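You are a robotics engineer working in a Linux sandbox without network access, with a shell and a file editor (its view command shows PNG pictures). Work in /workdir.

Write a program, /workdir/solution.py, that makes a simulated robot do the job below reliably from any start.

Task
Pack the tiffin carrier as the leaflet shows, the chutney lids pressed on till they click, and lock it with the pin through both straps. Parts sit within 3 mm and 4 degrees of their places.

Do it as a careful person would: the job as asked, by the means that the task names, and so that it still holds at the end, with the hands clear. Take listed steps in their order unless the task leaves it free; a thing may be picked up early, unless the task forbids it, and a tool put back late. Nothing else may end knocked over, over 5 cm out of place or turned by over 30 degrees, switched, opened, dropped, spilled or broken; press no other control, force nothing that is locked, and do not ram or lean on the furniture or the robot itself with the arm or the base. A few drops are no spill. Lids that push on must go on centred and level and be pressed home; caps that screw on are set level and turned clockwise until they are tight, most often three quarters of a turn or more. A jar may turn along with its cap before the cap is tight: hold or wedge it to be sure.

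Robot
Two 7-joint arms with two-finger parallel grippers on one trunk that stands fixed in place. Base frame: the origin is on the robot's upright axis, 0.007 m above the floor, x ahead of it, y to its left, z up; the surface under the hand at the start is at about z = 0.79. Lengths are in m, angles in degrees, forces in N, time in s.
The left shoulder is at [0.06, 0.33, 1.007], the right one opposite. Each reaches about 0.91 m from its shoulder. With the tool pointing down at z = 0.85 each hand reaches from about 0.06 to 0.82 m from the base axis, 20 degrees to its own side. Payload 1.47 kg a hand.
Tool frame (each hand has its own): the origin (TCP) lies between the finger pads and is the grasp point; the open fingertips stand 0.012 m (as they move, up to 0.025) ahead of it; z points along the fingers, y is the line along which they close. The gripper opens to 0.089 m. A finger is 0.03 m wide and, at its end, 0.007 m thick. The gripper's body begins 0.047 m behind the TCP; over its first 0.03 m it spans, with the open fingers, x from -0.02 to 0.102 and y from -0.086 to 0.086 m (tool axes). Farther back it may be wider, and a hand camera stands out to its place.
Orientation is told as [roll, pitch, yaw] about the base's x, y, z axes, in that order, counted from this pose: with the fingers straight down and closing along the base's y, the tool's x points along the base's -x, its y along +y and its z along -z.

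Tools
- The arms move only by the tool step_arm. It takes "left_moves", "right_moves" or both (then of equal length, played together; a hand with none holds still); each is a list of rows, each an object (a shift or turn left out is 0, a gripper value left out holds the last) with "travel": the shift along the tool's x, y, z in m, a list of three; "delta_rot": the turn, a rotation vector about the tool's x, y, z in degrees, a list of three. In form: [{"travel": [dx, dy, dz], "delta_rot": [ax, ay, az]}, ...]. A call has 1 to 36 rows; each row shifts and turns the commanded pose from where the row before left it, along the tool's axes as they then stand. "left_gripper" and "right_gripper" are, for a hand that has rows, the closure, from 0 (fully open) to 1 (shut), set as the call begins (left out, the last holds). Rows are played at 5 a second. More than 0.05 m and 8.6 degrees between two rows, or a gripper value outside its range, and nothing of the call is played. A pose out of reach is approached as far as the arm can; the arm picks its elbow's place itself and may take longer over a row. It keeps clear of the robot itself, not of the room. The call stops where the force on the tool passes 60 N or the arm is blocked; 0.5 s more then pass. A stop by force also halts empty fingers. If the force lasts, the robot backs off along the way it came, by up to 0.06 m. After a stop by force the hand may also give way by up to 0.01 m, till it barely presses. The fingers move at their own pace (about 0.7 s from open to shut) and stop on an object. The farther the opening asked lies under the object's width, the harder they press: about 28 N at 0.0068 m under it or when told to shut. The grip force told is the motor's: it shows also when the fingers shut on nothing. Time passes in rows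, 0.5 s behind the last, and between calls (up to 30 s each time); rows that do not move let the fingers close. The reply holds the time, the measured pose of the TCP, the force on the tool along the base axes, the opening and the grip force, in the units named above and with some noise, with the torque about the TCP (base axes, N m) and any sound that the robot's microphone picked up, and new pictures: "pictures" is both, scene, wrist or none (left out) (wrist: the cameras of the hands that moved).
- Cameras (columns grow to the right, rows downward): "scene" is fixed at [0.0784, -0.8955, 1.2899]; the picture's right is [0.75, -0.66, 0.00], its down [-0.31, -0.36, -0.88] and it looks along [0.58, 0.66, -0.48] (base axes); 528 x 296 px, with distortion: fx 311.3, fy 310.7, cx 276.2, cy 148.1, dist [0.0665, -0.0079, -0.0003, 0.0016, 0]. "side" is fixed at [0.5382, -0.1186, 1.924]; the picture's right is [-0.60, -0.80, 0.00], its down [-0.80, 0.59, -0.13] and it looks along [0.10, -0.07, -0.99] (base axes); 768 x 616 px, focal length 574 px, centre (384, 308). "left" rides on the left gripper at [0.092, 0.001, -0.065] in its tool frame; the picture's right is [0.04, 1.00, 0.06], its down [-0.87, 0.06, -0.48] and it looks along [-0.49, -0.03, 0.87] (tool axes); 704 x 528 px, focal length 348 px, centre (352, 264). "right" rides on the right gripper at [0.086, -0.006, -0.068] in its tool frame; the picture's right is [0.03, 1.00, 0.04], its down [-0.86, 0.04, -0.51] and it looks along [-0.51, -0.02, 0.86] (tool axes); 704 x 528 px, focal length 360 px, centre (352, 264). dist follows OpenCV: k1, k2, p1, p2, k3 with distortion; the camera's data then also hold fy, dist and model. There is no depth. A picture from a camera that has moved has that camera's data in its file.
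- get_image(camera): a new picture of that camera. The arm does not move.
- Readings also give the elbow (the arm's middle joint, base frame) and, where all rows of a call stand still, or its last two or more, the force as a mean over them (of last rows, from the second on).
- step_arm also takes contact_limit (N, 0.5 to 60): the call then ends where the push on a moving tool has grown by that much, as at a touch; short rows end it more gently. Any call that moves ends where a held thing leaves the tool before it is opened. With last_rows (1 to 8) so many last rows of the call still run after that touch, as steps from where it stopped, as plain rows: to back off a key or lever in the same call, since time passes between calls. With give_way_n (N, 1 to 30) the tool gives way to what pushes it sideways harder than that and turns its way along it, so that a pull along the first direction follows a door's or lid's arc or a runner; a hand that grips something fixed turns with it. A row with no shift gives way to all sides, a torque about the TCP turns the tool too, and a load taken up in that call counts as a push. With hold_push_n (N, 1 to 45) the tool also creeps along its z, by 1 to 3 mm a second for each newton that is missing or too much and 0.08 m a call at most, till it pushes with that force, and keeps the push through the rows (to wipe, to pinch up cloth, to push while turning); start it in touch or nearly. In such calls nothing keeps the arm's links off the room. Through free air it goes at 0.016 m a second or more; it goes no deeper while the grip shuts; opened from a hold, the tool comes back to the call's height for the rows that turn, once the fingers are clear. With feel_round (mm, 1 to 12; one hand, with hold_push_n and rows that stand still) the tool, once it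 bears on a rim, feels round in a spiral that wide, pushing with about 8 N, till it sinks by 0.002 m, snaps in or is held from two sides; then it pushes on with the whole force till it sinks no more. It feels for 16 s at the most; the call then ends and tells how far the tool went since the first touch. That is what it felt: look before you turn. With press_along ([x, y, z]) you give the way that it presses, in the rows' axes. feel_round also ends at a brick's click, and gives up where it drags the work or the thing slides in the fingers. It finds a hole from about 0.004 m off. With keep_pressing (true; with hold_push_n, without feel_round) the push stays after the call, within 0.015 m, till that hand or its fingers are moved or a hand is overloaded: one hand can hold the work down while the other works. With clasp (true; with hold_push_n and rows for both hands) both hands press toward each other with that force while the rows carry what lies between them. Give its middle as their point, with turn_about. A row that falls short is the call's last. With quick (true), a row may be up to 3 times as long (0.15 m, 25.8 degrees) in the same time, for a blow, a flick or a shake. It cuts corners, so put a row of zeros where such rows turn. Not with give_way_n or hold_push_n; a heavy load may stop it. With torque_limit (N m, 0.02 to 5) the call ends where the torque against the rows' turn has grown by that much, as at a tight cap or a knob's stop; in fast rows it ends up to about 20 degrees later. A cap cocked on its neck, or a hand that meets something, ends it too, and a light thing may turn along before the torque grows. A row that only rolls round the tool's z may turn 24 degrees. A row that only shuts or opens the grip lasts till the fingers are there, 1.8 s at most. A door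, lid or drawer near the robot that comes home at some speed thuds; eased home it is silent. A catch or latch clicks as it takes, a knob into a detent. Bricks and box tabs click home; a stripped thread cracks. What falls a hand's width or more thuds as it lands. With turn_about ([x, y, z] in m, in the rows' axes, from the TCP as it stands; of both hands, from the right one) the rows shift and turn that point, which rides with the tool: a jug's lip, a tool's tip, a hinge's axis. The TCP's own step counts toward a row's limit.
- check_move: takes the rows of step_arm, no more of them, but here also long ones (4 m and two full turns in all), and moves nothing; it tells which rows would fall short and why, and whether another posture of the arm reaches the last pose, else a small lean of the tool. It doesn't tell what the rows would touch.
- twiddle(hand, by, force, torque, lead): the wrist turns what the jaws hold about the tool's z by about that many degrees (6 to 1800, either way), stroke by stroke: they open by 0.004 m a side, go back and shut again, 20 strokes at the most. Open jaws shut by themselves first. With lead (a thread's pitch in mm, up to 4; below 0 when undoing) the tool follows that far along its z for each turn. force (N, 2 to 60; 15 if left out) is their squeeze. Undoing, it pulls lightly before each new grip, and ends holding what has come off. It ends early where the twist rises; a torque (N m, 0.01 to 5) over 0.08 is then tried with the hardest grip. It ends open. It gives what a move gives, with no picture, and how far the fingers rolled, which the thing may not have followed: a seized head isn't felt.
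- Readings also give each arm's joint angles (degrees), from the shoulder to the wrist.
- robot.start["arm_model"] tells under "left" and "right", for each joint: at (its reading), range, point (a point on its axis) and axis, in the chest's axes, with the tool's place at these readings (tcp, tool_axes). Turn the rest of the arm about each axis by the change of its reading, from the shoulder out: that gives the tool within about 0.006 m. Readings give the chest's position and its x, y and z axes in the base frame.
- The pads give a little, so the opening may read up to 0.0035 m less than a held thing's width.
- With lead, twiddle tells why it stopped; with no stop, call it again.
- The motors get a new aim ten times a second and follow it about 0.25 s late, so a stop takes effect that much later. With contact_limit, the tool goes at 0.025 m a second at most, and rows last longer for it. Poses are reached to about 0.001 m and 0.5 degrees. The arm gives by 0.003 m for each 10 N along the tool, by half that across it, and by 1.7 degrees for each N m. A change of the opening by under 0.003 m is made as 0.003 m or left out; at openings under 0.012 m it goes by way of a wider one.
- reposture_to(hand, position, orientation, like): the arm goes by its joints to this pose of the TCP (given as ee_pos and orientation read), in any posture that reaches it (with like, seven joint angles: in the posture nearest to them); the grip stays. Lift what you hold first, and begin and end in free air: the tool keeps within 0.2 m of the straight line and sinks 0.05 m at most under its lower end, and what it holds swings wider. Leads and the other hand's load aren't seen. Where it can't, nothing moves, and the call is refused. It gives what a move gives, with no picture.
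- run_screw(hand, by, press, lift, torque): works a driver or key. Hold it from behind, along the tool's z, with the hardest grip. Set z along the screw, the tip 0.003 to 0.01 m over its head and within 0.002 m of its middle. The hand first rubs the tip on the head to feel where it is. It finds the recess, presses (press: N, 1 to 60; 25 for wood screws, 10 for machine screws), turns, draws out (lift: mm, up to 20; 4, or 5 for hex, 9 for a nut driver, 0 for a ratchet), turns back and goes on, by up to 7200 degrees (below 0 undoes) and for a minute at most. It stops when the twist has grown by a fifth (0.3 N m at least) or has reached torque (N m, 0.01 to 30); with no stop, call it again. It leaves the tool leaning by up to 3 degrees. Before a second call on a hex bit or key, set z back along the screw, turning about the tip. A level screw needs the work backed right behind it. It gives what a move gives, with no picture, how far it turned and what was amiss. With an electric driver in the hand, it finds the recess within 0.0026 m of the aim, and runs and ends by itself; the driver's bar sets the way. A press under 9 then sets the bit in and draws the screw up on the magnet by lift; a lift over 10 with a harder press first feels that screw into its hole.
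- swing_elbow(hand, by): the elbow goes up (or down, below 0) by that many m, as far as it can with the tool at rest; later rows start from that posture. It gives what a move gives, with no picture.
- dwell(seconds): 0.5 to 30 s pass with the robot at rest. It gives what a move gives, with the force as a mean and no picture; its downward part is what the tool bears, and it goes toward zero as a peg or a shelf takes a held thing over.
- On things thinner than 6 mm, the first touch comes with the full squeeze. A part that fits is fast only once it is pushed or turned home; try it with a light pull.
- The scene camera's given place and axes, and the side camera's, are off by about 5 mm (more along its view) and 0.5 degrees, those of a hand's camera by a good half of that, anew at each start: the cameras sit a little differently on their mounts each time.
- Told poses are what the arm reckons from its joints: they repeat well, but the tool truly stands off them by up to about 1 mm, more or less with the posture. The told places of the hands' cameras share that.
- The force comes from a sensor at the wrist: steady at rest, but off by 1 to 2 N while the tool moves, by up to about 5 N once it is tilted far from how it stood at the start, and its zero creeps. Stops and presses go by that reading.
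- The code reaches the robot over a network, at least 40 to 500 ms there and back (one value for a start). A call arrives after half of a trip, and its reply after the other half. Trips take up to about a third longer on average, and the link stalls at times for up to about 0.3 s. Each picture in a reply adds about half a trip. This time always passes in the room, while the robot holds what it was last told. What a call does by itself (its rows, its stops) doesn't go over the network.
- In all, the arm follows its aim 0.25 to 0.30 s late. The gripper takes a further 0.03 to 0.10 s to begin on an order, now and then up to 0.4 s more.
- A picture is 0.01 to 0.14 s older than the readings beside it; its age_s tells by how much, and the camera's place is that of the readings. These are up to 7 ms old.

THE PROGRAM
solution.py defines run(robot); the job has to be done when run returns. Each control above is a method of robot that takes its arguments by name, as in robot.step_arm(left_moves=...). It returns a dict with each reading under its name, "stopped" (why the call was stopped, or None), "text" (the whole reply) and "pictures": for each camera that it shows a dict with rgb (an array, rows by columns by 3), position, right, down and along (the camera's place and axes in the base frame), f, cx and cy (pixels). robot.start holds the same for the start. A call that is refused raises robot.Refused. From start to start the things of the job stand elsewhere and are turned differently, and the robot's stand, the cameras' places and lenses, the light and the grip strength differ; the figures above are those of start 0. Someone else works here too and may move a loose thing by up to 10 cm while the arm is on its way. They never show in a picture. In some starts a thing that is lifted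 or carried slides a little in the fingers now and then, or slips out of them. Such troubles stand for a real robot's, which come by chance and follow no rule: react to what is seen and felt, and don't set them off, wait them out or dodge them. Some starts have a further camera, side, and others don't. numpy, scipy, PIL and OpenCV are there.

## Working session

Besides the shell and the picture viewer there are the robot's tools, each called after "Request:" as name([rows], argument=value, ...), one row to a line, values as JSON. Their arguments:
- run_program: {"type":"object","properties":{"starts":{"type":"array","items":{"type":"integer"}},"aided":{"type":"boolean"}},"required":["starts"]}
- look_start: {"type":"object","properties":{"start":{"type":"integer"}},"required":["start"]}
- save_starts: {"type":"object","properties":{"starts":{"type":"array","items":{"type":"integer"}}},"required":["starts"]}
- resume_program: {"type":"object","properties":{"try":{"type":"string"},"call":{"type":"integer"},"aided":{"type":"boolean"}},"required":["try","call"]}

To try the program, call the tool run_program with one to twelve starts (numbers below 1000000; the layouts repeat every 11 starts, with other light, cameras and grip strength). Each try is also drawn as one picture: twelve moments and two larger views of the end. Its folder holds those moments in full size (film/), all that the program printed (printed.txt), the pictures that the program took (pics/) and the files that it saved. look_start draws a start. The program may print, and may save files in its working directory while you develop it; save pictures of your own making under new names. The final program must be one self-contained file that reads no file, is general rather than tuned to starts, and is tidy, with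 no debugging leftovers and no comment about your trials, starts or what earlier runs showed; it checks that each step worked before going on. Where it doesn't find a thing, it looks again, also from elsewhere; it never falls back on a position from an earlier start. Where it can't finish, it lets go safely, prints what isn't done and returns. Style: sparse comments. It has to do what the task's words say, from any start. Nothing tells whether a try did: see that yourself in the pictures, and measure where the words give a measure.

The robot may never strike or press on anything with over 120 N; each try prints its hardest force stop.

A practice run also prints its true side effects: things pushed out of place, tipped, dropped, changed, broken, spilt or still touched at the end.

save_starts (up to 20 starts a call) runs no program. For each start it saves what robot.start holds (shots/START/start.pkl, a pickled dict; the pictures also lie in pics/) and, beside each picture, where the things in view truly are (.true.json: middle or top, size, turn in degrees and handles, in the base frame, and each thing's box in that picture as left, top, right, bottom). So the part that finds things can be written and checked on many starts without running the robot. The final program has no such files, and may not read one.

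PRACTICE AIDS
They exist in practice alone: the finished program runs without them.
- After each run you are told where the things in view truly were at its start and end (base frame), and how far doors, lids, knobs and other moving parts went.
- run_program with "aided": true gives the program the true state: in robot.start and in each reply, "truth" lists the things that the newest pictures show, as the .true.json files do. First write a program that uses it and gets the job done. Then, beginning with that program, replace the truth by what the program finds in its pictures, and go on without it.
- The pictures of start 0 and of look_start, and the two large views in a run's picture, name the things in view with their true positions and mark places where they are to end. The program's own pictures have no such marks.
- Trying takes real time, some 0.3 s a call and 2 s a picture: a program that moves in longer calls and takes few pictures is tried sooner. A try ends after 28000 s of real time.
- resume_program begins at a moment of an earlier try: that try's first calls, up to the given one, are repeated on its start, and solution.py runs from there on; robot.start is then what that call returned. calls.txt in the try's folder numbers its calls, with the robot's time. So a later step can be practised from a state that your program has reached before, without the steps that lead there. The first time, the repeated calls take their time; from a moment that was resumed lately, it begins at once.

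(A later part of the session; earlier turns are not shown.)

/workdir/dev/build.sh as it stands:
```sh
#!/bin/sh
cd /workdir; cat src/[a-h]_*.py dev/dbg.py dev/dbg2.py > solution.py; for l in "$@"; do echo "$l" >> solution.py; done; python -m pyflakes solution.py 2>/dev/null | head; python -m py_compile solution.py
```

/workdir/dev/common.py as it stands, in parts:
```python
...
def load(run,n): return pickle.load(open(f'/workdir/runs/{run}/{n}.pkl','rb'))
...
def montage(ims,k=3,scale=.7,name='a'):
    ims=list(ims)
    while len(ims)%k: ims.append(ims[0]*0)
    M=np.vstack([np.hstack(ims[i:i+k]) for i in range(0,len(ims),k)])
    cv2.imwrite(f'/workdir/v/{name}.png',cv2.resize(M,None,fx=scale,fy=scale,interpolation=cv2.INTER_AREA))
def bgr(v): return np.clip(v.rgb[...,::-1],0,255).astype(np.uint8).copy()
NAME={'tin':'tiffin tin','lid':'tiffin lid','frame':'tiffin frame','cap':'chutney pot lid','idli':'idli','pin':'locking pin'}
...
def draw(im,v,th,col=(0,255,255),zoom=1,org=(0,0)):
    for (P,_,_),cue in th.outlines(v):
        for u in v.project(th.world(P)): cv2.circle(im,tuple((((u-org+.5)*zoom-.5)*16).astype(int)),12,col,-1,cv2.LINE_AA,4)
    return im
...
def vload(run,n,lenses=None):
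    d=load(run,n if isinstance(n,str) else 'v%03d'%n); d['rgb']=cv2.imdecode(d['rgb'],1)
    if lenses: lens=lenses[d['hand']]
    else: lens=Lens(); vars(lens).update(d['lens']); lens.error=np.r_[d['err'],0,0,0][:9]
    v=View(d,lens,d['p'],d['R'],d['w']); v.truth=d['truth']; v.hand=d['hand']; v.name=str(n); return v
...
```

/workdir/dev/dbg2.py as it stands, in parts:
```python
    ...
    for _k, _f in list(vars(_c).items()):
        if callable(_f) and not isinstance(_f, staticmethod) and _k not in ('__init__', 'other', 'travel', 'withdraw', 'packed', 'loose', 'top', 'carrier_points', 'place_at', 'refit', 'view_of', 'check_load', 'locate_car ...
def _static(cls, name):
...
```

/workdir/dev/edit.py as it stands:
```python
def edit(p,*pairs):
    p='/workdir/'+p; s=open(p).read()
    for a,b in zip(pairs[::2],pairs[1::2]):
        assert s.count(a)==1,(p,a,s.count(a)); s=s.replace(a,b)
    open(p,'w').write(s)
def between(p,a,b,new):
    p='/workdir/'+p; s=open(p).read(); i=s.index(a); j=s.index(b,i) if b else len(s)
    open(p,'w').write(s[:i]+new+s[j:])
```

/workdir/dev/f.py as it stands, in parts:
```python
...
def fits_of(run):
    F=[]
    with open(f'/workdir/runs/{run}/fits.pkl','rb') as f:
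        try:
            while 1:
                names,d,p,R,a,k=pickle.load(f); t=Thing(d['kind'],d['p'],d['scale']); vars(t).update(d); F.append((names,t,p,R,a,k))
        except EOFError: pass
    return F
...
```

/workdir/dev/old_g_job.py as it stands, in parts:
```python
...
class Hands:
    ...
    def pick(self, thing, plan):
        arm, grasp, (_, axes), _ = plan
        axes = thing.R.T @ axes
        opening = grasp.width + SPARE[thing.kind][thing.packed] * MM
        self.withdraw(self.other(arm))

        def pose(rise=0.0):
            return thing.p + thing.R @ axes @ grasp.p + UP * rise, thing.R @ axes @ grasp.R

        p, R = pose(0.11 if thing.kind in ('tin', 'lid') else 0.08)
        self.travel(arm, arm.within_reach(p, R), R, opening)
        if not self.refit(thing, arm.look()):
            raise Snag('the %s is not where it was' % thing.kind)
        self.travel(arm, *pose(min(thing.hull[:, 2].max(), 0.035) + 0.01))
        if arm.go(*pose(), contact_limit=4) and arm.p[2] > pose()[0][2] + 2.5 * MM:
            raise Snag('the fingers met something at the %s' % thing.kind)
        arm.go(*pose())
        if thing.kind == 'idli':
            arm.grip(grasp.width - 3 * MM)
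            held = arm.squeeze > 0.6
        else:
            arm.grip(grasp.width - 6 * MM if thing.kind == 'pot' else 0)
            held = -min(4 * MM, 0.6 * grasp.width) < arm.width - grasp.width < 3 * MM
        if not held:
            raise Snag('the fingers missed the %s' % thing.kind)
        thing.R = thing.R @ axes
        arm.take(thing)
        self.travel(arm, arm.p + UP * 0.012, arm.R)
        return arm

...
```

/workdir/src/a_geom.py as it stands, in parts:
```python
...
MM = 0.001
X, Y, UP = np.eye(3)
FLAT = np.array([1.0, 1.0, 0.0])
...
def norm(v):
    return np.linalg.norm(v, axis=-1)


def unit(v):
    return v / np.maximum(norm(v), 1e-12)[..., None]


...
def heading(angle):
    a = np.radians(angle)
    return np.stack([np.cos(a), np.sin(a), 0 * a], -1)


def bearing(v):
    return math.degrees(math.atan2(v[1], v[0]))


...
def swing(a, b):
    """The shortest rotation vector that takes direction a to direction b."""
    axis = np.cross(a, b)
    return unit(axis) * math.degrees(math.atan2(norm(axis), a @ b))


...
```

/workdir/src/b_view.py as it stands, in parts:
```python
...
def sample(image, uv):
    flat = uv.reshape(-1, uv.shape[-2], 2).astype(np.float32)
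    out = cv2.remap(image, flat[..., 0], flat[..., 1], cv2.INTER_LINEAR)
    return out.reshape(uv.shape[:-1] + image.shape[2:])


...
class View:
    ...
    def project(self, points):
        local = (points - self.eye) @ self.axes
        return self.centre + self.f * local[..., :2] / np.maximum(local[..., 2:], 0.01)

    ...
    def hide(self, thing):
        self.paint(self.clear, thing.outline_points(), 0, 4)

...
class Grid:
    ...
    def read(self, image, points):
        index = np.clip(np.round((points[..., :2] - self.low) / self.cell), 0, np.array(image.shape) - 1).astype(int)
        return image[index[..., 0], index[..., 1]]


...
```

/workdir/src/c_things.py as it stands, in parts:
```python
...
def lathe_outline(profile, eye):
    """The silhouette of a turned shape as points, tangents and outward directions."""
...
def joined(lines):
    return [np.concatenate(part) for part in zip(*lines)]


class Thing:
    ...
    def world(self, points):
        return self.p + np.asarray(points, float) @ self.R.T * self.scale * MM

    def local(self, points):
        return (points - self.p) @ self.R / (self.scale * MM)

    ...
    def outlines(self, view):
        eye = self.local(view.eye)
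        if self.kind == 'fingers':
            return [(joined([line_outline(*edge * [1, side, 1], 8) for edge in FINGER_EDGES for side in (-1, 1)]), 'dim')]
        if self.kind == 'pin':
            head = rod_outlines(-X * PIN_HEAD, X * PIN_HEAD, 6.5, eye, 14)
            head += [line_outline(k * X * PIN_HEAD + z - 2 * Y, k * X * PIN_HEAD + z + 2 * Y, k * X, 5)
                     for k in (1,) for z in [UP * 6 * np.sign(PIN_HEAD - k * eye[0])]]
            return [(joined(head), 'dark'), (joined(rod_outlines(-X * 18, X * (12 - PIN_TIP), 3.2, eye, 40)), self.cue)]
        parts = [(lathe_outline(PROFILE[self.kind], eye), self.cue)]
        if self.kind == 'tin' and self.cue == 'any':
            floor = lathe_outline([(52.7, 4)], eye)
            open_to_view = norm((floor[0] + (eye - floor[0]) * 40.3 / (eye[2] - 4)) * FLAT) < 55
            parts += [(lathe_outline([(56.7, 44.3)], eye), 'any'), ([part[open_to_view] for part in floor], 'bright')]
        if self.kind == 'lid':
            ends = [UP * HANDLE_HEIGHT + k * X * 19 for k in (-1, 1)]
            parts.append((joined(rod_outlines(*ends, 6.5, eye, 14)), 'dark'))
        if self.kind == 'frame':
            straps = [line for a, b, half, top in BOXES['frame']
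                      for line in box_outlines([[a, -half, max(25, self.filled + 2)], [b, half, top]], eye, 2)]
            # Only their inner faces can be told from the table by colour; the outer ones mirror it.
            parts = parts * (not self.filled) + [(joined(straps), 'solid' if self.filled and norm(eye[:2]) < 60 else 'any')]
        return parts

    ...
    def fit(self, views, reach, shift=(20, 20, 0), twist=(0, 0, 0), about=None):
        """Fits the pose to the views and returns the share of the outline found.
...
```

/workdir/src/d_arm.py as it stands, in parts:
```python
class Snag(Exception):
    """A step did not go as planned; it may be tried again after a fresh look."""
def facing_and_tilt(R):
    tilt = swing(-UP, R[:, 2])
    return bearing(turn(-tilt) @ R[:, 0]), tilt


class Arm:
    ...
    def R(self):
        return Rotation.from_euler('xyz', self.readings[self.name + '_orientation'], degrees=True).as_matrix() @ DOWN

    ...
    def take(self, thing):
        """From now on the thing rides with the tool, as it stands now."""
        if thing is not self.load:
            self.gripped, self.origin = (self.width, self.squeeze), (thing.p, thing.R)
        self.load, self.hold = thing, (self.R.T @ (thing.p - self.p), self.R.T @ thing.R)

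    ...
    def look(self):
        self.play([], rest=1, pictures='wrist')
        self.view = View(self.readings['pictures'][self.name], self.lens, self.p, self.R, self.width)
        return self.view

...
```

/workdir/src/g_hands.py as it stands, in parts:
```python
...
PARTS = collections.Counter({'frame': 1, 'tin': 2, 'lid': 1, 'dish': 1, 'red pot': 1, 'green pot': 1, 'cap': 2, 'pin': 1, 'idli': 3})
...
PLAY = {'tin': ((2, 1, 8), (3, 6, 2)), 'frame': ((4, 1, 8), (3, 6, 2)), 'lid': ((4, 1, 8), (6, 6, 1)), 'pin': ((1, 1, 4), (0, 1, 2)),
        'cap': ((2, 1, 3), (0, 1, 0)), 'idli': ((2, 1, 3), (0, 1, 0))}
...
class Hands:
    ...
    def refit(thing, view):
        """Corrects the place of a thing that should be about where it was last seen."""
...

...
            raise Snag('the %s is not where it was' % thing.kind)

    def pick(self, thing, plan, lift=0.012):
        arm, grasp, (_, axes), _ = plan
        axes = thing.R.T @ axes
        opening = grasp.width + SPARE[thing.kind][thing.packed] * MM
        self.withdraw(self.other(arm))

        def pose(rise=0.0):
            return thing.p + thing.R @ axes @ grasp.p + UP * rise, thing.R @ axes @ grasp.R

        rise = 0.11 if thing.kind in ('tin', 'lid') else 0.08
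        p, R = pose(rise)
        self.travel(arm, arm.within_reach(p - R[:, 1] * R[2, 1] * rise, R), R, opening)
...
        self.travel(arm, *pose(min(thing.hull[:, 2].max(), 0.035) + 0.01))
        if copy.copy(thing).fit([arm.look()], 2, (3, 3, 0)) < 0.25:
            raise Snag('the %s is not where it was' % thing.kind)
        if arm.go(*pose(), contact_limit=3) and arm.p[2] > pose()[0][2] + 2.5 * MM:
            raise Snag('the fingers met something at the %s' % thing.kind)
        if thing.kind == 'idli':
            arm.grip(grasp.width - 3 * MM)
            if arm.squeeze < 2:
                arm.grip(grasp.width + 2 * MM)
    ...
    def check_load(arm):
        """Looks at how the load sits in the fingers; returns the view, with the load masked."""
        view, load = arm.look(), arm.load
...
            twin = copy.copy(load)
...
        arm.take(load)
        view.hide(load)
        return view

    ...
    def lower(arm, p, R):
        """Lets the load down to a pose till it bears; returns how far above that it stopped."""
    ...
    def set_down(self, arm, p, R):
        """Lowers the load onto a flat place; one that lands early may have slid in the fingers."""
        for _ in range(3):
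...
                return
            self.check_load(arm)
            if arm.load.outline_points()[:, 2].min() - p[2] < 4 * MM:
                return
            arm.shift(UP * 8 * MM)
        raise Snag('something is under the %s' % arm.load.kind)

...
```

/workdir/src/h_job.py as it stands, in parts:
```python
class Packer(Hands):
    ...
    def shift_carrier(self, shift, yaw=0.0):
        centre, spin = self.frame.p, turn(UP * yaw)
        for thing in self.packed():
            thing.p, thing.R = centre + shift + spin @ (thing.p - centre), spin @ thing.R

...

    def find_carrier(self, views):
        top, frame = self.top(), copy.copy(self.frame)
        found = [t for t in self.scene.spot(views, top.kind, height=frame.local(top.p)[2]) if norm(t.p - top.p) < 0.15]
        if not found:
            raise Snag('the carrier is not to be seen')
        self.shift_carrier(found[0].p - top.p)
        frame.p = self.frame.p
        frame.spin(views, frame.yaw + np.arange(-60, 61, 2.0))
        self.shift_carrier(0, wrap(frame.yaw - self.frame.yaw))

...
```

```bash
cd /workdir && python - <<'EOF'
exec(open('dev/edit.py').read())
edit('src/g_hands.py','''        if not self.refit(thing, arm.look()):
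            raise Snag('the %s is not where it was' % thing.kind)
''','''        self.resight(thing, arm.look())
''',
'''    def pick(self''','''    def resight(self, thing, view):
        if not self.refit(thing, view):
            raise Snag('the %s is not where it was' % thing.kind)

    def pick(self''',
"""        'pot': ((2, 1, 3), (0, 1, 0)), 'cap'""","""        'cap'""",
"# How a load may shift (mm) and turn (degrees) in the fingers, in the tool's axes.","# How a load may shift (mm) and turn (degrees) in the fingers, in the tool's axes. Pots mirror too much to be measured there.")
between('src/g_hands.py','        shift, twist = PLAY[load.kind]','        view.hide(load)','''        found = [(0.4, load)]
        for k in range(3 * (load.kind in PLAY)):
            twin = copy.copy(load)
            twin.p, twin.cue = load.p - UP * 5 * k * MM, load.cue if load.kind == 'tin' else 'any'
            found.append((twin.fit([view], 3.5, *PLAY[load.kind], (arm.p + arm.R[:, 2] * 0.015, arm.R)) - 0.08 * k, twin))
        best = max(found, key=lambda f: f[0])[1]
        load.p, load.R = best.p, best.R
        arm.take(load)
''')
edit('src/g_hands.py',"if self.lower(arm, p, R) < 3 * MM:","if self.lower(arm, p, R) < (3 if arm.load.kind in PLAY else 15) * MM:")
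edit('src/h_job.py','''    def find_carrier(self''','''    def resight(self, thing, view):
        """A packed part seen from a new posture shows how the whole carrier lies for that posture."""
        before = thing.p
        super().resight(thing, view)
        if thing.packed and norm(thing.p - before) < 3 * MM:
            shift, thing.p = thing.p - before, before
            self.shift_carrier(shift)

    def find_carrier(self''')
edit('dev/dbg2.py',"'spare', ","'spare', 'resight', ")
EOF
grep -h "load tin\|load idli\|load cap\|load lid" runs/013_*/log.txt | sed 's/  */ /g; s/\[ /[/g; s/ \]/]/g; s/moved(tool).*TRUTH d//; s/ load //; s/ v[0-9]*$//' | sort | paste - - -; dev/build.sh "MOST_SNAGS = 7"
```

```text
cap [0.76, 0.13, 0.31]  [-2.6 -0.7 -4.] tilt 0.9/0	cap [0.82, 0.79, 0.2]  [-2.4 -0.4 -4.] tilt 0.6/1	cap [0.94, 0.78, 0.32]  [0. -0.4 -0.] tilt 0.5/0
cap [0.96, 0.73, 0.69]  [0.1 -0.8 1.3] tilt 0.2/1	cap [0.98, 0.74, 0.22]  [-1.8 -0.4 -0.2] tilt 0.4/0	cap [0.98, 0.98, 0.16]  [-1.5 0.1 0.3] tilt 0.5/0
cap [0.98, 0.98, 0.57]  [0.7 0.2 0.3] tilt 0.6/0	cap [1.0, 0.73, 0.79]  [-0. -1. 1.3] tilt 0.4/0	idli [0.52, 0.52, 0.16]  [1.2 -2.1 1.1] tilt 0.3/4
idli [0.74, 0.29, 0.21]  [1.4 -0.7 1.6] tilt 0.7/0	idli [0.75, 0.74, 0.31]  [2.5 -0.5 2.4] tilt 0.2/1	idli [0.78, 0.41, 0.33]  [-0.4 -0.1 -0.4] tilt 0.6/1
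idli [0.78, 0.69, 0.68]  [0.8 -0.3 1.8] tilt 0.4/5	idli [0.87, 0.87, 0.19]  [1. 0.9 0.8] tilt 0.2/0	idli [0.93, 0.42, 0.36]  [0.1 0.5 0.1] tilt 0.6/0
idli [0.93, 0.96, 0.78]  [-0. 0.8 1.4] tilt 0.4/0	idli [0.96, 0.76, 0.78]  [0.3 -0.1 1.4] tilt 0.3/0	idli [0.96, 0.94, 0.88]  [-0.1 0.3 0.6] tilt 0.0/1
idli [0.96, 0.96, 0.3]  [0.1 -0.5 0.7] tilt 0.3/0	idli [0.96, 0.96, 0.83]  [-0.1 -0.9 1.] tilt 0.1/0	idli [0.96, 0.98, 0.83]  [-0.8 -0.1 0.4] tilt 0.2/0
idli [0.98, 0.98, 0.23]  [-0.2 0.2 0.1] tilt 0.3/1	idli [0.98, 0.98, 0.28]  [1.5 0.2 0.7] tilt 0.1/0	idli [0.98, 1.0, 0.8]  [-0.6 1.2 0.8] tilt 0.3/1
idli [1.0, 0.85, 0.48]  [0.4 -0. 1.2] tilt 0.2/0	idli [1.0, 1.0, 0.32]  [1.1 -0.4 0.5] tilt 0.1/0	idli [1.0, 1.0, 0.8]  [-0.8 0.4 0.9] tilt 0.1/0
lid [0.94, 0.94, 0.69]  [-0.7 0.6 1.1] tilt 0.7/0	lid [0.94, 0.95, 0.68]  [-0.3 0.2 0.2] tilt 0.2/0	lid [0.95, 0.95, 0.95]  [-0.5 -0.1 -0.3] tilt 0.7/1
lid [0.98, 0.98, 0.63]  [-0.3 -0.4 -0.7] tilt 0.7/0	lid [1.0, 1.0, 0.63]  [-0.6 -0.1 -0.2] tilt 0.2/0	lid [1.0, 1.0, 0.66]  [-0.6 0.4 -0.4] tilt 1.2/2
tin [0.2, 0.19, 0.02]  [-0.2 -1.5 -0.3] tilt 0.3/1	tin [0.2, 0.22, 0.0]  [0.1 -1.1 -0.2] tilt 0.2/1	tin [0.36, 0.35, 0.36]  [0.3 -1.4 -0.8] tilt 0.2/0
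tin [0.44, 0.48, 0.47]  [0.7 1. -0.5] tilt 0.1/0	tin [0.44, 0.53, 0.3]  [1.2 0.5 2.9] tilt 2.7/0	tin [0.49, 0.66, 0.05]  [-0.9 -0.8 4.2] tilt 2.9/0
tin [0.57, 0.56, 0.19]  [0.2 -2. 2.4] tilt 0.7/4	tin [0.6, 0.62, 0.04]  [1.4 0.1 4.] tilt 0.6/3	tin [0.62, 0.53, 0.04]  [1.9 0.9 4.1] tilt 1.2/3
tin [0.63, 0.6, 0.0]  [-0.7 -0.6 0.6] tilt 0.3/1	tin [0.64, 0.72, 0.62]  [1.1 -0.1 3.1] tilt 2.1/1	tin [0.66, 0.66, 0.64]  [-0.6 -1.2 0.6] tilt 3.1/3
tin [0.68, 0.68, 0.12]  [0.4 0.6 0.6] tilt 0.1/0	tin [0.8, 0.79, 0.79]  [-0.4 -2.2 3.9] tilt 3.4/2	tin [0.81, 0.9, 0.9]  [0.8 -0.1 -0.4] tilt 2.7/4
tin [0.83, 0.88, 0.9]  [1.7 -0. 3.9] tilt 0.9/3	tin [0.88, 0.88, 0.88]  [-0.2 0.3 0.2] tilt 2.3/3	tin [0.9, 0.86, 0.88]  [1.6 -2.3 7.] tilt 1.1/3
tin [0.94, 0.95, 0.95]  [1.1 -0.4 2.9] tilt 0.3/3	tin [0.97, 0.97, 0.97]  [0.2 0.6 0.9] tilt 2.3/3	tin [0.97, 0.98, 0.98]  [1.2 -0.1 3.2] tilt 0.7/3
tin [0.97, 0.98, 0.98]  [1.4 -0.1 3.3] tilt 0.3/3	tin [1.0, 0.98, 1.0]  [1.4 -0.1 4.1] tilt 0.6/3	tin [1.0, 1.0, 1.0]  [0.4 1.5 0.9] tilt 0.2/0
```

```bash
cd /workdir && grep "load tin\|^> seat\|< lower\|===== the [lui]" runs/013_start2/log.txt | sed -n '3,42p' | sed 's/  */ /g; s/\[ /[/g; s/ \]/]/g; s/moved(tool)//; s/TRUTH//; s/ load //; s/< lower/L/' | tr '\n' '|' | sed 's/|tin/\ntin/g'; echo; python dev/f.py 013_start2 25 26 57 58
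```

```text
tin [0.88, 0.88, 0.88]  [1.4 0.7 3.1] [-1.1 2.1 0.1]  d [-0.2 0.3 0.2] tilt 2.3/3 v019|L -0.0008|===== the lower tin
tin [0.64, 0.72, 0.62]  [-1. -1.6 -2.9] [1.9 -1.4 -0.]  d [1.1 -0.1 3.1] tilt 2.1/1 v025
tin [0.6, 0.62, 0.04]  [-0.3 -0.8 -0.7] [0.7 -0.5 -0.1]  d [1.4 0.1 4.] tilt 0.6/3 v026|> seat [80] left |L 0.0038
tin [1.0, 0.98, 1.0]  [0.1 -0.2 -0.6] [0.3 -0.4 0.1]  d [1.4 -0.1 4.1] tilt 0.6/3 v027|L 0.0050
tin [0.97, 0.98, 0.98]  [0.3 -0.1 0.] [-0.3 0.1 0.2]  d [1.2 -0.1 3.2] tilt 0.7/3 v028|L 0.0041
tin [0.94, 0.95, 0.95]  [-0.1 -0.1 0.] [0.2 -0. -0.]  d [1.1 -0.4 2.9] tilt 0.3/3 v029|L 0.0034
tin [0.97, 0.98, 0.98]  [0.1 -0. -0.9] [-0.1 -0.3 0.]  d [1.4 -0.1 3.3] tilt 0.3/3 v030|L 0.0032
tin [0.97, 0.97, 0.97]  [0.5 1.4 2.1] [-1.8 0.9 -0.1]  d [0.2 0.6 0.9] tilt 2.3/3 v031|L -0.0003|> seat [139] right |L 0.0000|===== the idlis|L 0.0005|L 0.0007|L 0.0005|===== the upper tin
tin [0.44, 0.53, 0.3]  [-1.2 -1.4 -2.7] [2. -1.8 0.]  d [1.2 0.5 2.9] tilt 2.7/0 v057
tin [0.62, 0.53, 0.04]  [-0.1 -1. -1.6] [1.1 -0.5 0.]  d [1.9 0.9 4.1] tilt 1.2/3 v058|> seat [225] left |L 0.0059
tin [0.83, 0.88, 0.9]  [1. -0.1 0.4] [0.2 0.8 0.3]  d [1.7 -0. 3.9] tilt 0.9/3 v059|L 0.0057
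tin [0.9, 0.86, 0.88]  [2.8 -0.8 -3.1] [0.8 1. 1.1]  d [1.6 -2.3 7.] tilt 1.1/3 v060|L 0.0075
tin [0.81, 0.9, 0.9]  [-2.2 1.3 6.] [-2.6 0.2 -1.2]  d [0.8 -0.1 -0.4] tilt 2.7/4 v061|L -0.0006|L -0.0066|L 0.0000|L 0.0003|L -0.0000|L 0.0001|===== the lid of the red pot|
```

View /workdir/v/a.png

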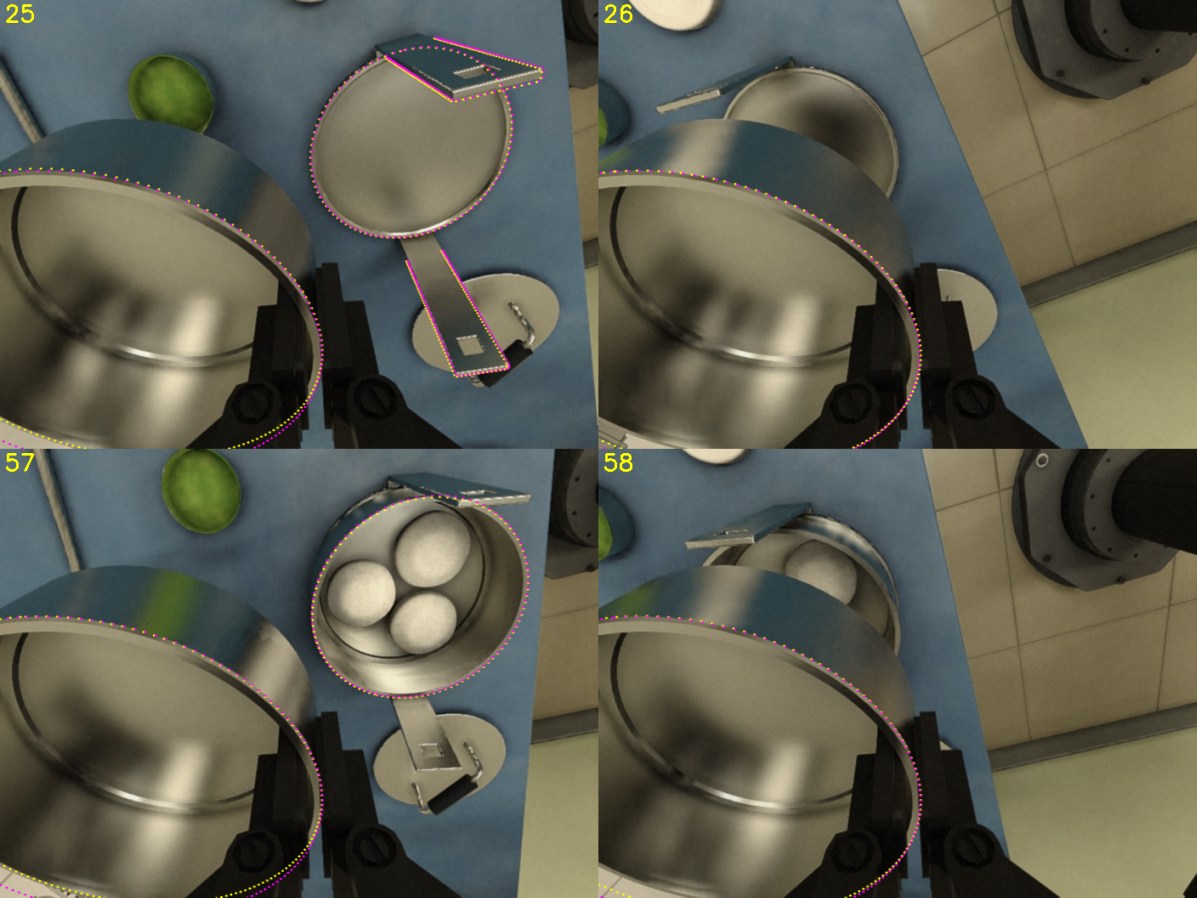

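```bash
cd /workdir && cat > dev/t_load.py <<'EOF'
__name__='x'
exec(open('/workdir/dev/f.py').read())
_H = dict(tin=22.25, lid=23, frame=55.25, cap=5.35, idli=9.85, pot=12)
def load_cases(kind,runs):
    for run in runs:
        hold=None; last=-9
        for names,t,p,R,a,k in fits_of(run):
            if len(a)==4 and a[0]==0 and t.kind==kind:
                v=vload(run,names[0]); n=int(names[0][1:])
                if n-last>1: hold=(v.R.T@(p-v.p),v.R.T@R)
                last=n; T=[u for u in v.truth if u['name']==NAME[kind]]
                if not T: continue
                u=min(T,key=lambda u:norm(u['centre']-t.p)); pr=copy.copy(t); pr.p,pr.R=v.p+v.R@hold[0],v.R@hold[1]
                yield run,v,t,pr,u
def err(t,u,v): return np.r_[(t.world(UP*_H[t.kind])-u['centre'])@v.R*1e3,norm(swing(UP,t.R[:,2]))-u['tilt']]
def measure_load(load,v,cue,play):
    found=[(0.4,load)]
    for k in range(3):
        twin=copy.copy(load); twin.p,twin.cue=load.p-UP*5*k*MM,cue
        found.append((twin.fit([v],3.5,*play,(v.p+v.R[:,2]*.015,v.R))-.08*k,twin))
    return max(found,key=lambda f:f[0])
EOF
cat > dev/t4.py <<'EOF'
exec(open('/workdir/dev/t_load.py').read())
C=list(load_cases('tin',['013_start0','013_start2','013_start4'])); ims=[]
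print(len(C),'as is',np.sqrt(np.mean([err(t,u,v)**2 for _,v,t,pr,u in C],0)).round(2),'prior',np.sqrt(np.mean([err(pr,u,v)**2 for _,v,t,pr,u in C],0)).round(2))
for i,(run,v,t,pr,u) in enumerate(C):
    sh,n=measure_load(pr,v,'any',PLAY['tin']); print(run[-1],v.name,err(pr,u,v).round(1),round(sh,2),err(n,u,v).round(1))
    if i in(0,7,9,17): ims.append(draw(bgr(v),v,n,(255,0,255)))
montage(ims,2,1)
EOF
python dev/t4.py | sed 's/  */ /g; s/\[ /[/g; s/ \]/]/g'
```

```text
24 as is [0.86 1.01 2.97 1.78] prior [1.1 0.67 1.37 0.67]
0 v024 [2.8 1.3 3.8 -1.9] 0.89 [-0.6 0.4 0.6 0.1]
0 v025 [3.1 1.7 3. -0.8] 0.88 [-0.6 0.5 -0.5 -0.3]
0 v026 [1.9 0.9 3.9 -0.2] 0.91 [-0.6 0.4 -0.2 0.1]
0 v049 [-1.2 0.4 0.8 0.2] 0.7 [1. 0.3 -0.8 0.5]
0 v050 [-0.9 0.2 0.1 -0.8] 0.7 [-1.6 2.1 1.1 -0.4]
2 v018 [-1.1 -0.1 -0.3 0.3] 0.64 [-0.5 -0.1 -0.7 0.7]
2 v019 [-0.3 -0.3 0.7 0.1] 0.72 [0.1 -0.4 -0.5 -0.4]
2 v025 [0.3 -0.2 -0.2 -0.6] 0.75 [-3. -3. 2.1 0.3]
2 v026 [0.5 -0.1 -0.7 -0.4] 0.71 [-2.8 -2.5 1.5 -1.6]
2 v027 [0.5 -0.3 -0.3 0.2] 0.76 [-0.2 0.1 -0.8 0.2]
2 v028 [0.4 -0.1 0.2 1.] 0.76 [-0.5 -0.1 -0.2 0.9]
2 v029 [0.7 -0.3 0.4 0.3] 0.75 [-0.2 0. 0.3 0.2]
2 v030 [0.4 -0.5 -0.3 0.8] 0.74 [-0.5 -0.2 -0.6 0.3]
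2 v031 [-0.1 -0.4 -0.3 0.9] 0.78 [-1. 0. -0.7 0.2]
2 v057 [-0. -0.6 -0.2 0.1] 0.74 [-2.3 -2.8 1.6 1.8]
2 v058 [-0.3 -0.6 -0.1 -0.4] 0.8 [-3.2 -2.5 1.6 -1.6]
2 v059 [0. -0.5 -0.3 0.6] 0.82 [-3.1 -2.5 1.7 -1.2]
2 v060 [0. -0. -0.5 0.8] 0.78 [-3.4 -2.4 1.4 -0.7]
2 v061 [0.2 -0.2 0.3 0.2] 0.78 [-2.9 -2.3 2.3 -1.]
4 v028 [0.5 -1.5 -1.3 0.2] 0.73 [-0.8 -1. -2.3 1.2]
4 v034 [-1.1 0.3 0.6 -0.7] 0.84 [0.7 1.6 -2.2 0.3]
4 v035 [-0.9 -0.5 -1. -0.7] 0.77 [0.1 -0.9 -2.4 -0.5]
4 v060 [0.4 -1. 0.4 0.1] 0.76 [-0.8 -1.2 -1.1 1.3]
4 v061 [0.6 -0.4 -0.6 0.4] 0.69 [-0.6 -0.7 -2. 1.1]
```

View /workdir/v/a.png

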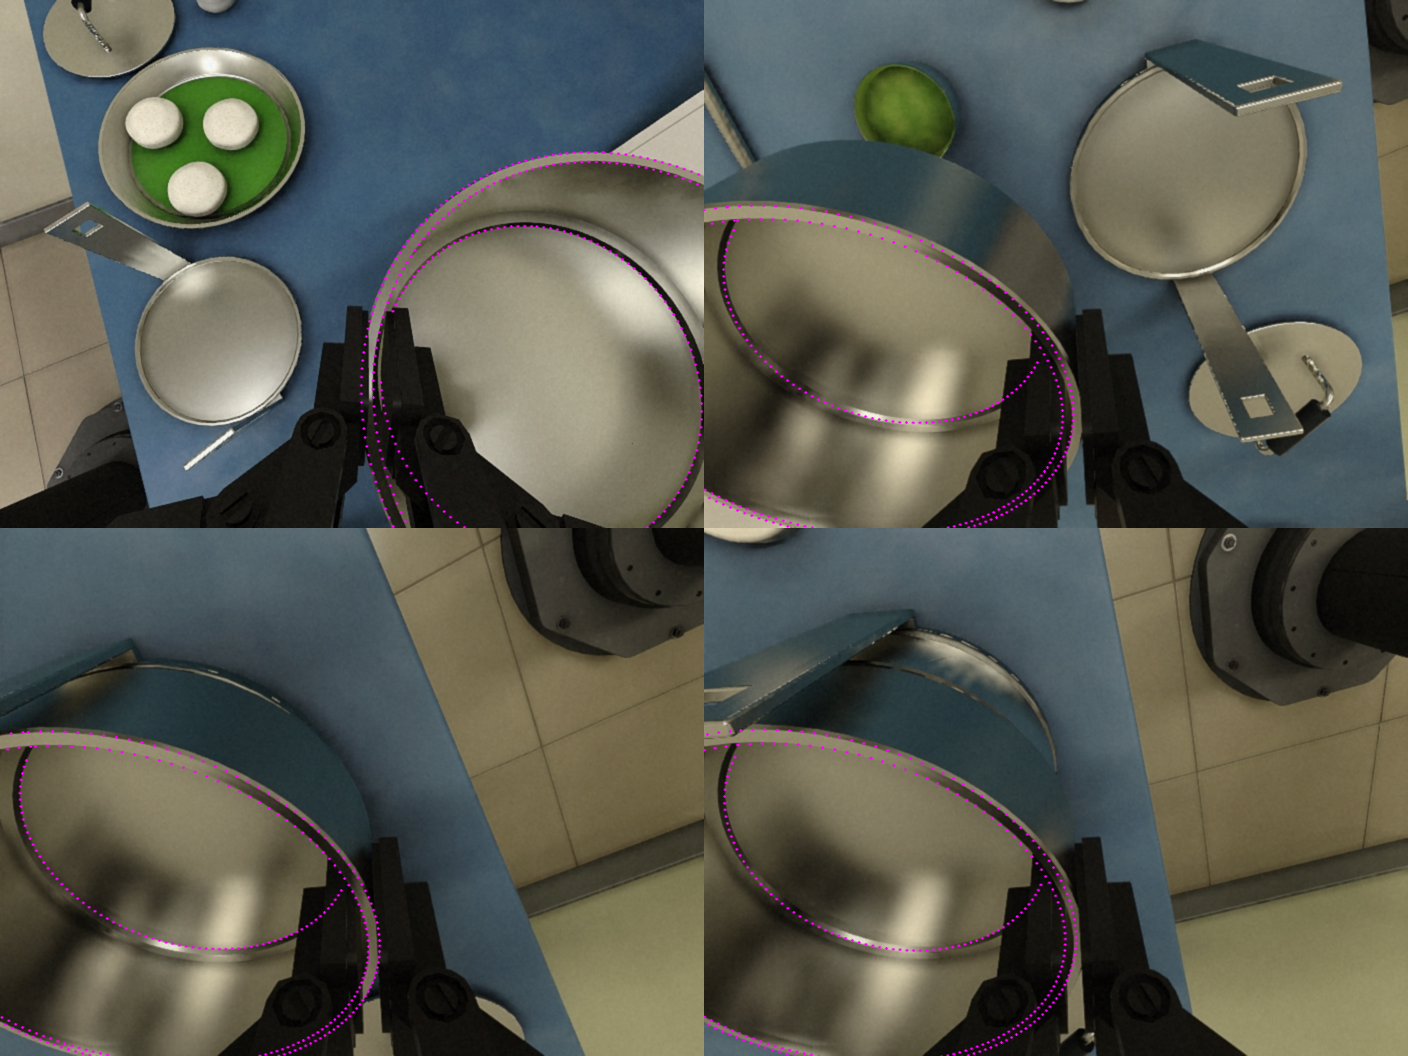

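```bash
cd /workdir && cat > dev/t4.py <<'EOF'
exec(open('/workdir/dev/t_load.py').read())
def measure_load(load,v,play,f,reach,pen):
    found=[(0.4,load)]; y=unit(v.R[:,1]*FLAT); axes=np.c_[np.cross(y,UP),y,UP]
    for k in range(4):
        twin=copy.copy(load); twin.p,twin.cue=load.p-UP*3*k*MM,'any'
        found.append((twin.fit([v],reach,*np.multiply(play,f),(v.p+v.R[:,2]*.018,axes))-pen*min(k,2),twin))
    return max(found,key=lambda f:f[0])
runs=['012_start0','012_start6','013_start0','013_start2','013_start4']
for kind,play in dict(tin=((1,.7,8),(1,6,.5)),cap=((2,.7,4),(.3,1,0)),idli=((2,.7,4),(.3,1,0)),lid=((2,.7,8),(5,5,.5))).items():
    C=list(load_cases(kind,runs))
    def show(tag,E): E=np.array(E); print(kind,tag,np.sqrt((E**2).mean(0)).round(2),abs(E).max(0).round(1))
    show('prior %d'%len(C),[err(pr,u,v) for _,v,t,pr,u in C])
    for f,reach,pen in((1,2.5,.04),(.2,2.5,.04),(.06,2.5,.04),(.02,2.5,.04)):
        show((f,reach,pen),[err(measure_load(pr,v,play,f,reach,pen)[1],u,v) for _,v,t,pr,u in C])
EOF
python dev/t4.py | sed 's/  */ /g; s/\[ /[/g; s/ \]/]/g'
```

```text
tin prior 33 [1.09 0.73 1.81 0.61] [3.1 1.7 5.5 1.9]
tin (1, 2.5, 0.04) [1.14 0.92 2.15 0.75] [4.8 2.1 8.9 2.3]
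tin (0.2, 2.5, 0.04) [1.03 0.73 1.79 0.61] [3.4 1.9 5.9 1.2]
tin (0.06, 2.5, 0.04) [1.04 0.73 1.82 0.57] [2.8 1.7 5.7 1.1]
tin (0.02, 2.5, 0.04) [1.08 0.73 1.8 0.61] [3. 1.7 5.6 1.9]
cap prior 18 [1.12 0.45 5.72 0.31] [3.4 1.1 16.1 0.6]
cap (1, 2.5, 0.04) [1.42 0.53 5.54 0.51] [3.4 1.1 16.1 1.]
cap (0.2, 2.5, 0.04) [1.13 0.48 5.61 0.31] [3.4 1.1 16.1 0.7]
cap (0.06, 2.5, 0.04) [1.14 0.46 5.71 0.31] [3.4 1.1 16.1 0.6]
cap (0.02, 2.5, 0.04) [1.14 0.46 5.77 0.31] [3.4 1.1 16.1 0.6]
idli prior 31 [0.77 0.48 0.7 1.12] [1.9 1.1 2.1 4.8]
idli (1, 2.5, 0.04) [0.94 0.71 0.88 1.11] [2.1 1.8 1.9 4.5]
idli (0.2, 2.5, 0.04) [0.74 0.48 0.79 1.12] [1.9 1.2 2.1 4.8]
idli (0.06, 2.5, 0.04) [0.74 0.48 0.89 1.12] [1.9 1.2 2.4 4.8]
idli (0.02, 2.5, 0.04) [0.78 0.48 1.06 1.12] [1.9 1.1 2.9 4.8]
lid prior 10 [0.87 0.43 2.46 1.97] [1.8 0.7 6.6 4.6]
lid (1, 2.5, 0.04) [0.59 0.5 0.53 0.54] [1. 0.9 1. 0.9]
lid (0.2, 2.5, 0.04) [0.7 0.35 0.66 1.3] [1.3 0.7 1.3 3.]
lid (0.06, 2.5, 0.04) [0.82 0.39 1.34 2.02] [1.8 0.7 2.9 4.6]
lid (0.02, 2.5, 0.04) [0.85 0.42 1.32 1.97] [1.8 0.7 2.9 4.6]
```

```bash
cd /workdir && cat > dev/t5.py <<'EOF'
exec(open('/workdir/dev/t_load.py').read())
runs=['012_start0','012_start6','012_start4','013_start0','013_start2','013_start4']
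C=list(load_cases('tin',runs)); ims=[]
for i,(run,v,t,pr,u) in enumerate(C):
    e=err(pr,u,v)
    if norm(e[:3])>3: print(run,v.name,e.round(1),round(v.width*1e3,1),round(norm(facing_and_tilt(v.R)[1])))
    if (run,v.name) in(('013_start2','v025'),('013_start0','v049'),('013_start4','v060')) or (norm(e[:3])>3 and run<'013' and len(ims)<1):
        pr.p=pr.p-v.R@e[:3]*MM*(norm(e[:3])>3)
        a0=bearing(pr.local(v.eye)); A=heading(a0+np.linspace(-180,180,1400))
        for z,r0 in((44.6,58),(4,53)):
            rr=r0+np.linspace(6,-6,96); uv=v.project(pr.world(A[None]*rr[:,None,None]+UP*z)); im=np.clip(sample(v.rgb,uv)[...,::-1]*1.3,0,255).astype(np.uint8).copy()
            for r in(59,56.5,52.7): im[int(np.clip(round((r0+6-r)*95/12),0,95)),::20]=(255,0,255)
            ims.append(im)
montage(ims,1,1)
EOF
python dev/t5.py
```

```text
012_start0 v021 [ 1.1  1.2  5.3 -0.9] 6.7 45
012_start0 v022 [2.2 1.2 5.5 0.6] 6.7 46
013_start0 v024 [ 2.8  1.3  3.8 -1.9] 6.7 45
013_start0 v025 [ 3.1  1.7  3.  -0.8] 6.7 46
013_start0 v026 [ 1.9  0.9  3.9 -0.2] 6.7 46
```

View /workdir/v/a.png

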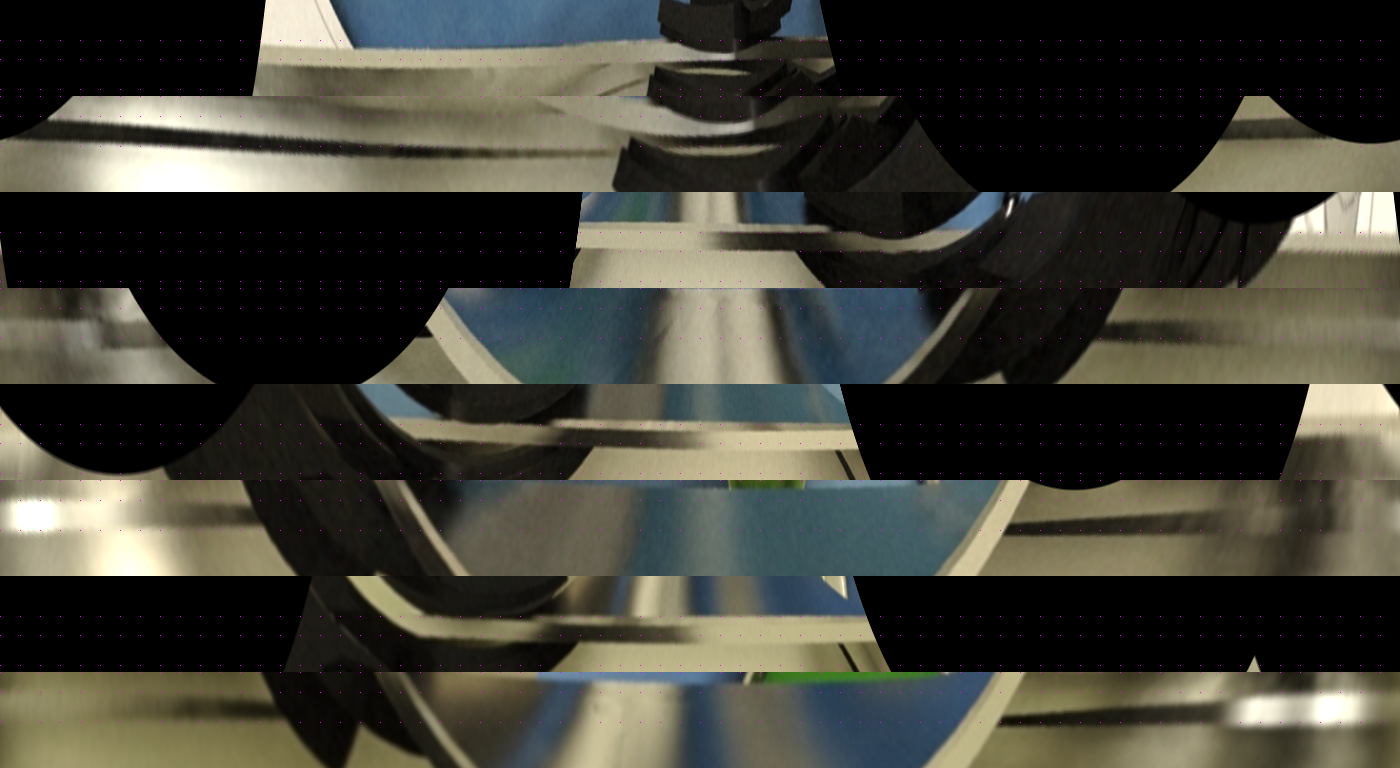

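```bash
cd /workdir && python - <<'EOF'
exec(open('dev/edit.py').read())
between('src/c_things.py',"            floor = lathe_outline","        if self.kind == 'lid':","""            outer, inner, floor = (lathe_outline([ring], eye) for ring in ((59, 45), (56, 45), (52.5, 4)))
            open_to_view = norm((floor[0] + (eye - floor[0]) * 41 / (eye[2] - 4)) * FLAT) < 55
            parts = [(joined([outer, inner, [part[open_to_view] for part in floor]]), 'any')]
""")
s=open('dev/t4.py').read(); s=s[:s.index('for kind,play')]+'''
for kind,plays in dict(tin=[((.3,.15,8),(1,3,.1)),((.3,.15,2),(.5,1,.1)),((.2,.1,1),(.3,.5,.05)),((.5,.3,2),(1,1,.2))],cap=[((.3,.15,2),(0,.2,0)),((.15,.1,1),(0,.1,0))],idli=[((.3,.15,2),(0,.2,0)),((.15,.1,1),(0,.1,0))]).items():
    C=[c for c in load_cases(kind,runs) if norm(err(c[3],c[4],c[1])[:3])<10]
    def show(tag,E): E=np.array(E); print(kind,tag,np.sqrt((E**2).mean(0)).round(2),abs(E).max(0).round(1),(norm(E[:,:3])>3).sum())
    def up(t,h): t=copy.copy(t); t.p=t.p+UP*h*MM; return t
    show('prior %d'%len(C),[err(pr,u,v) for _,v,t,pr,u in C])
    for play in plays:
        for h in(0,5): show((play,h),[err(measure_load(up(pr,h),v,play,1,2.5,.03)[1],u,v) for _,v,t,pr,u in C])
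'''
open('dev/t4.py','w').write(s)
EOF
python dev/t4.py | sed 's/  */ /g; s/\[ /[/g; s/ \]/]/g'
```

```text
tin prior 33 [1.09 0.73 1.81 0.61] [3.1 1.7 5.5 1.9] 5
tin (((0.3, 0.15, 8), (1, 3, 0.1)), 0) [1.21 0.96 2.53 0.69] [3.2 3.2 9.3 2.4] 5
tin (((0.3, 0.15, 8), (1, 3, 0.1)), 5) [1.31 0.88 2.19 0.86] [3.3 2.5 9.4 2.9] 7
tin (((0.3, 0.15, 2), (0.5, 1, 0.1)), 0) [1.28 0.73 1.31 0.67] [3.2 1.6 3.2 2.2] 5
tin (((0.3, 0.15, 2), (0.5, 1, 0.1)), 5) [1.44 0.75 1.46 0.68] [4.2 1.6 4. 2.2] 7
tin (((0.2, 0.1, 1), (0.3, 0.5, 0.05)), 0) [1.33 0.77 2.33 0.54] [3.9 1.7 10.9 1.3] 5
tin (((0.2, 0.1, 1), (0.3, 0.5, 0.05)), 5) [1.56 0.74 1.66 0.58] [5.5 1.6 4.1 1.1] 7
tin (((0.5, 0.3, 2), (1, 1, 0.2)), 0) [1.04 0.86 1.77 0.66] [3. 2.3 7.2 2.] 5
tin (((0.5, 0.3, 2), (1, 1, 0.2)), 5) [1.01 0.97 2.21 0.72] [3.3 2.7 7.4 2.5] 6
cap prior 16 [0.68 0.48 2.17 0.3] [1.4 1.1 5.9 0.6] 2
cap (((0.3, 0.15, 2), (0, 0.2, 0)), 0) [0.64 0.51 1.2 0.3] [1.3 1.1 2.9 0.7] 1
cap (((0.3, 0.15, 2), (0, 0.2, 0)), 5) [0.65 0.51 0.81 0.3] [1.3 1.1 1.4 0.7] 0
cap (((0.15, 0.1, 1), (0, 0.1, 0)), 0) [0.67 0.49 1.31 0.3] [1.4 1.1 3.4 0.6] 2
cap (((0.15, 0.1, 1), (0, 0.1, 0)), 5) [0.66 0.49 0.75 0.3] [1.4 1.1 1.3 0.6] 0
idli prior 31 [0.77 0.48 0.7 1.12] [1.9 1.1 2.1 4.8] 0
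idli (((0.3, 0.15, 2), (0, 0.2, 0)), 0) [0.73 0.49 0.77 1.12] [1.9 1.2 2.1 4.8] 0
idli (((0.3, 0.15, 2), (0, 0.2, 0)), 5) [0.76 0.48 2.08 1.12] [1.9 1.2 7.1 4.8] 3
idli (((0.15, 0.1, 1), (0, 0.1, 0)), 0) [0.74 0.48 0.76 1.12] [1.9 1.2 2.1 4.8] 0
idli (((0.15, 0.1, 1), (0, 0.1, 0)), 5) [0.72 0.48 1.9 1.12] [1.9 1.2 7.1 4.8] 2
```

```bash
cd /workdir && python - <<'EOF'
s=open('dev/t4.py').read(); i=s.index('for kind,plays'); j=s.index('.items():',i)
s=s[:i]+'for kind,plays in dict(tin=[((2,.15,3),(2,2,.1)),((2,.15,2),(1,.5,.1)),((1,.2,2),(1,.3,.1)),((2,.1,1),(2,.5,0))])'+s[j:]
s=s.replace("for h in(0,5): show((play,h),[err(measure_load(up(pr,h),v,play,1,2.5,.03)","for h,re in((0,2.5),(5,2.5),(0,3.5)): show((play,h,re),[err(measure_load(up(pr,h),v,play,1,re,.03)")
open('dev/t4.py','w').write(s)
EOF
python dev/t4.py | sed 's/  */ /g; s/\[ /[/g; s/ \]/]/g'
```

```text
tin prior 33 [1.09 0.73 1.81 0.61] [3.1 1.7 5.5 1.9] 5
tin (((2, 0.15, 3), (2, 2, 0.1)), 0, 2.5) [1.01 1.04 2.48 0.69] [2.9 3. 6.8 2.] 5
tin (((2, 0.15, 3), (2, 2, 0.1)), 5, 2.5) [0.97 1.02 2.32 0.66] [2.8 2.9 6.9 2.1] 6
tin (((2, 0.15, 3), (2, 2, 0.1)), 0, 3.5) [0.88 0.95 1.85 0.74] [2.9 2.3 6.7 2.4] 4
tin (((2, 0.15, 2), (1, 0.5, 0.1)), 0, 2.5) [0.72 0.87 1.38 0.62] [2.1 2.3 4.1 1.9] 4
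tin (((2, 0.15, 2), (1, 0.5, 0.1)), 5, 2.5) [0.76 0.88 1.64 0.62] [2.1 2.2 5.4 1.7] 5
tin (((2, 0.15, 2), (1, 0.5, 0.1)), 0, 3.5) [0.67 0.84 1.1 0.6] [2.1 2.2 2.9 1.7] 3
tin (((1, 0.2, 2), (1, 0.3, 0.1)), 0, 2.5) [0.7 0.86 1.49 0.63] [2.1 2.3 4.6 1.9] 4
tin (((1, 0.2, 2), (1, 0.3, 0.1)), 5, 2.5) [0.71 0.89 1.63 0.68] [2. 2.3 4.8 2.] 5
tin (((1, 0.2, 2), (1, 0.3, 0.1)), 0, 3.5) [0.67 0.86 1.26 0.66] [2. 2.3 3.4 1.9] 4
tin (((2, 0.1, 1), (2, 0.5, 0)), 0, 2.5) [0.75 0.91 1.48 0.66] [2.1 2.5 4. 2.2] 4
tin (((2, 0.1, 1), (2, 0.5, 0)), 5, 2.5) [0.81 0.93 1.68 0.74] [2.2 2.2 4.8 1.8] 5
tin (((2, 0.1, 1), (2, 0.5, 0)), 0, 3.5) [0.71 0.87 1.19 0.65] [2.1 2.2 3.1 1.7] 4
```

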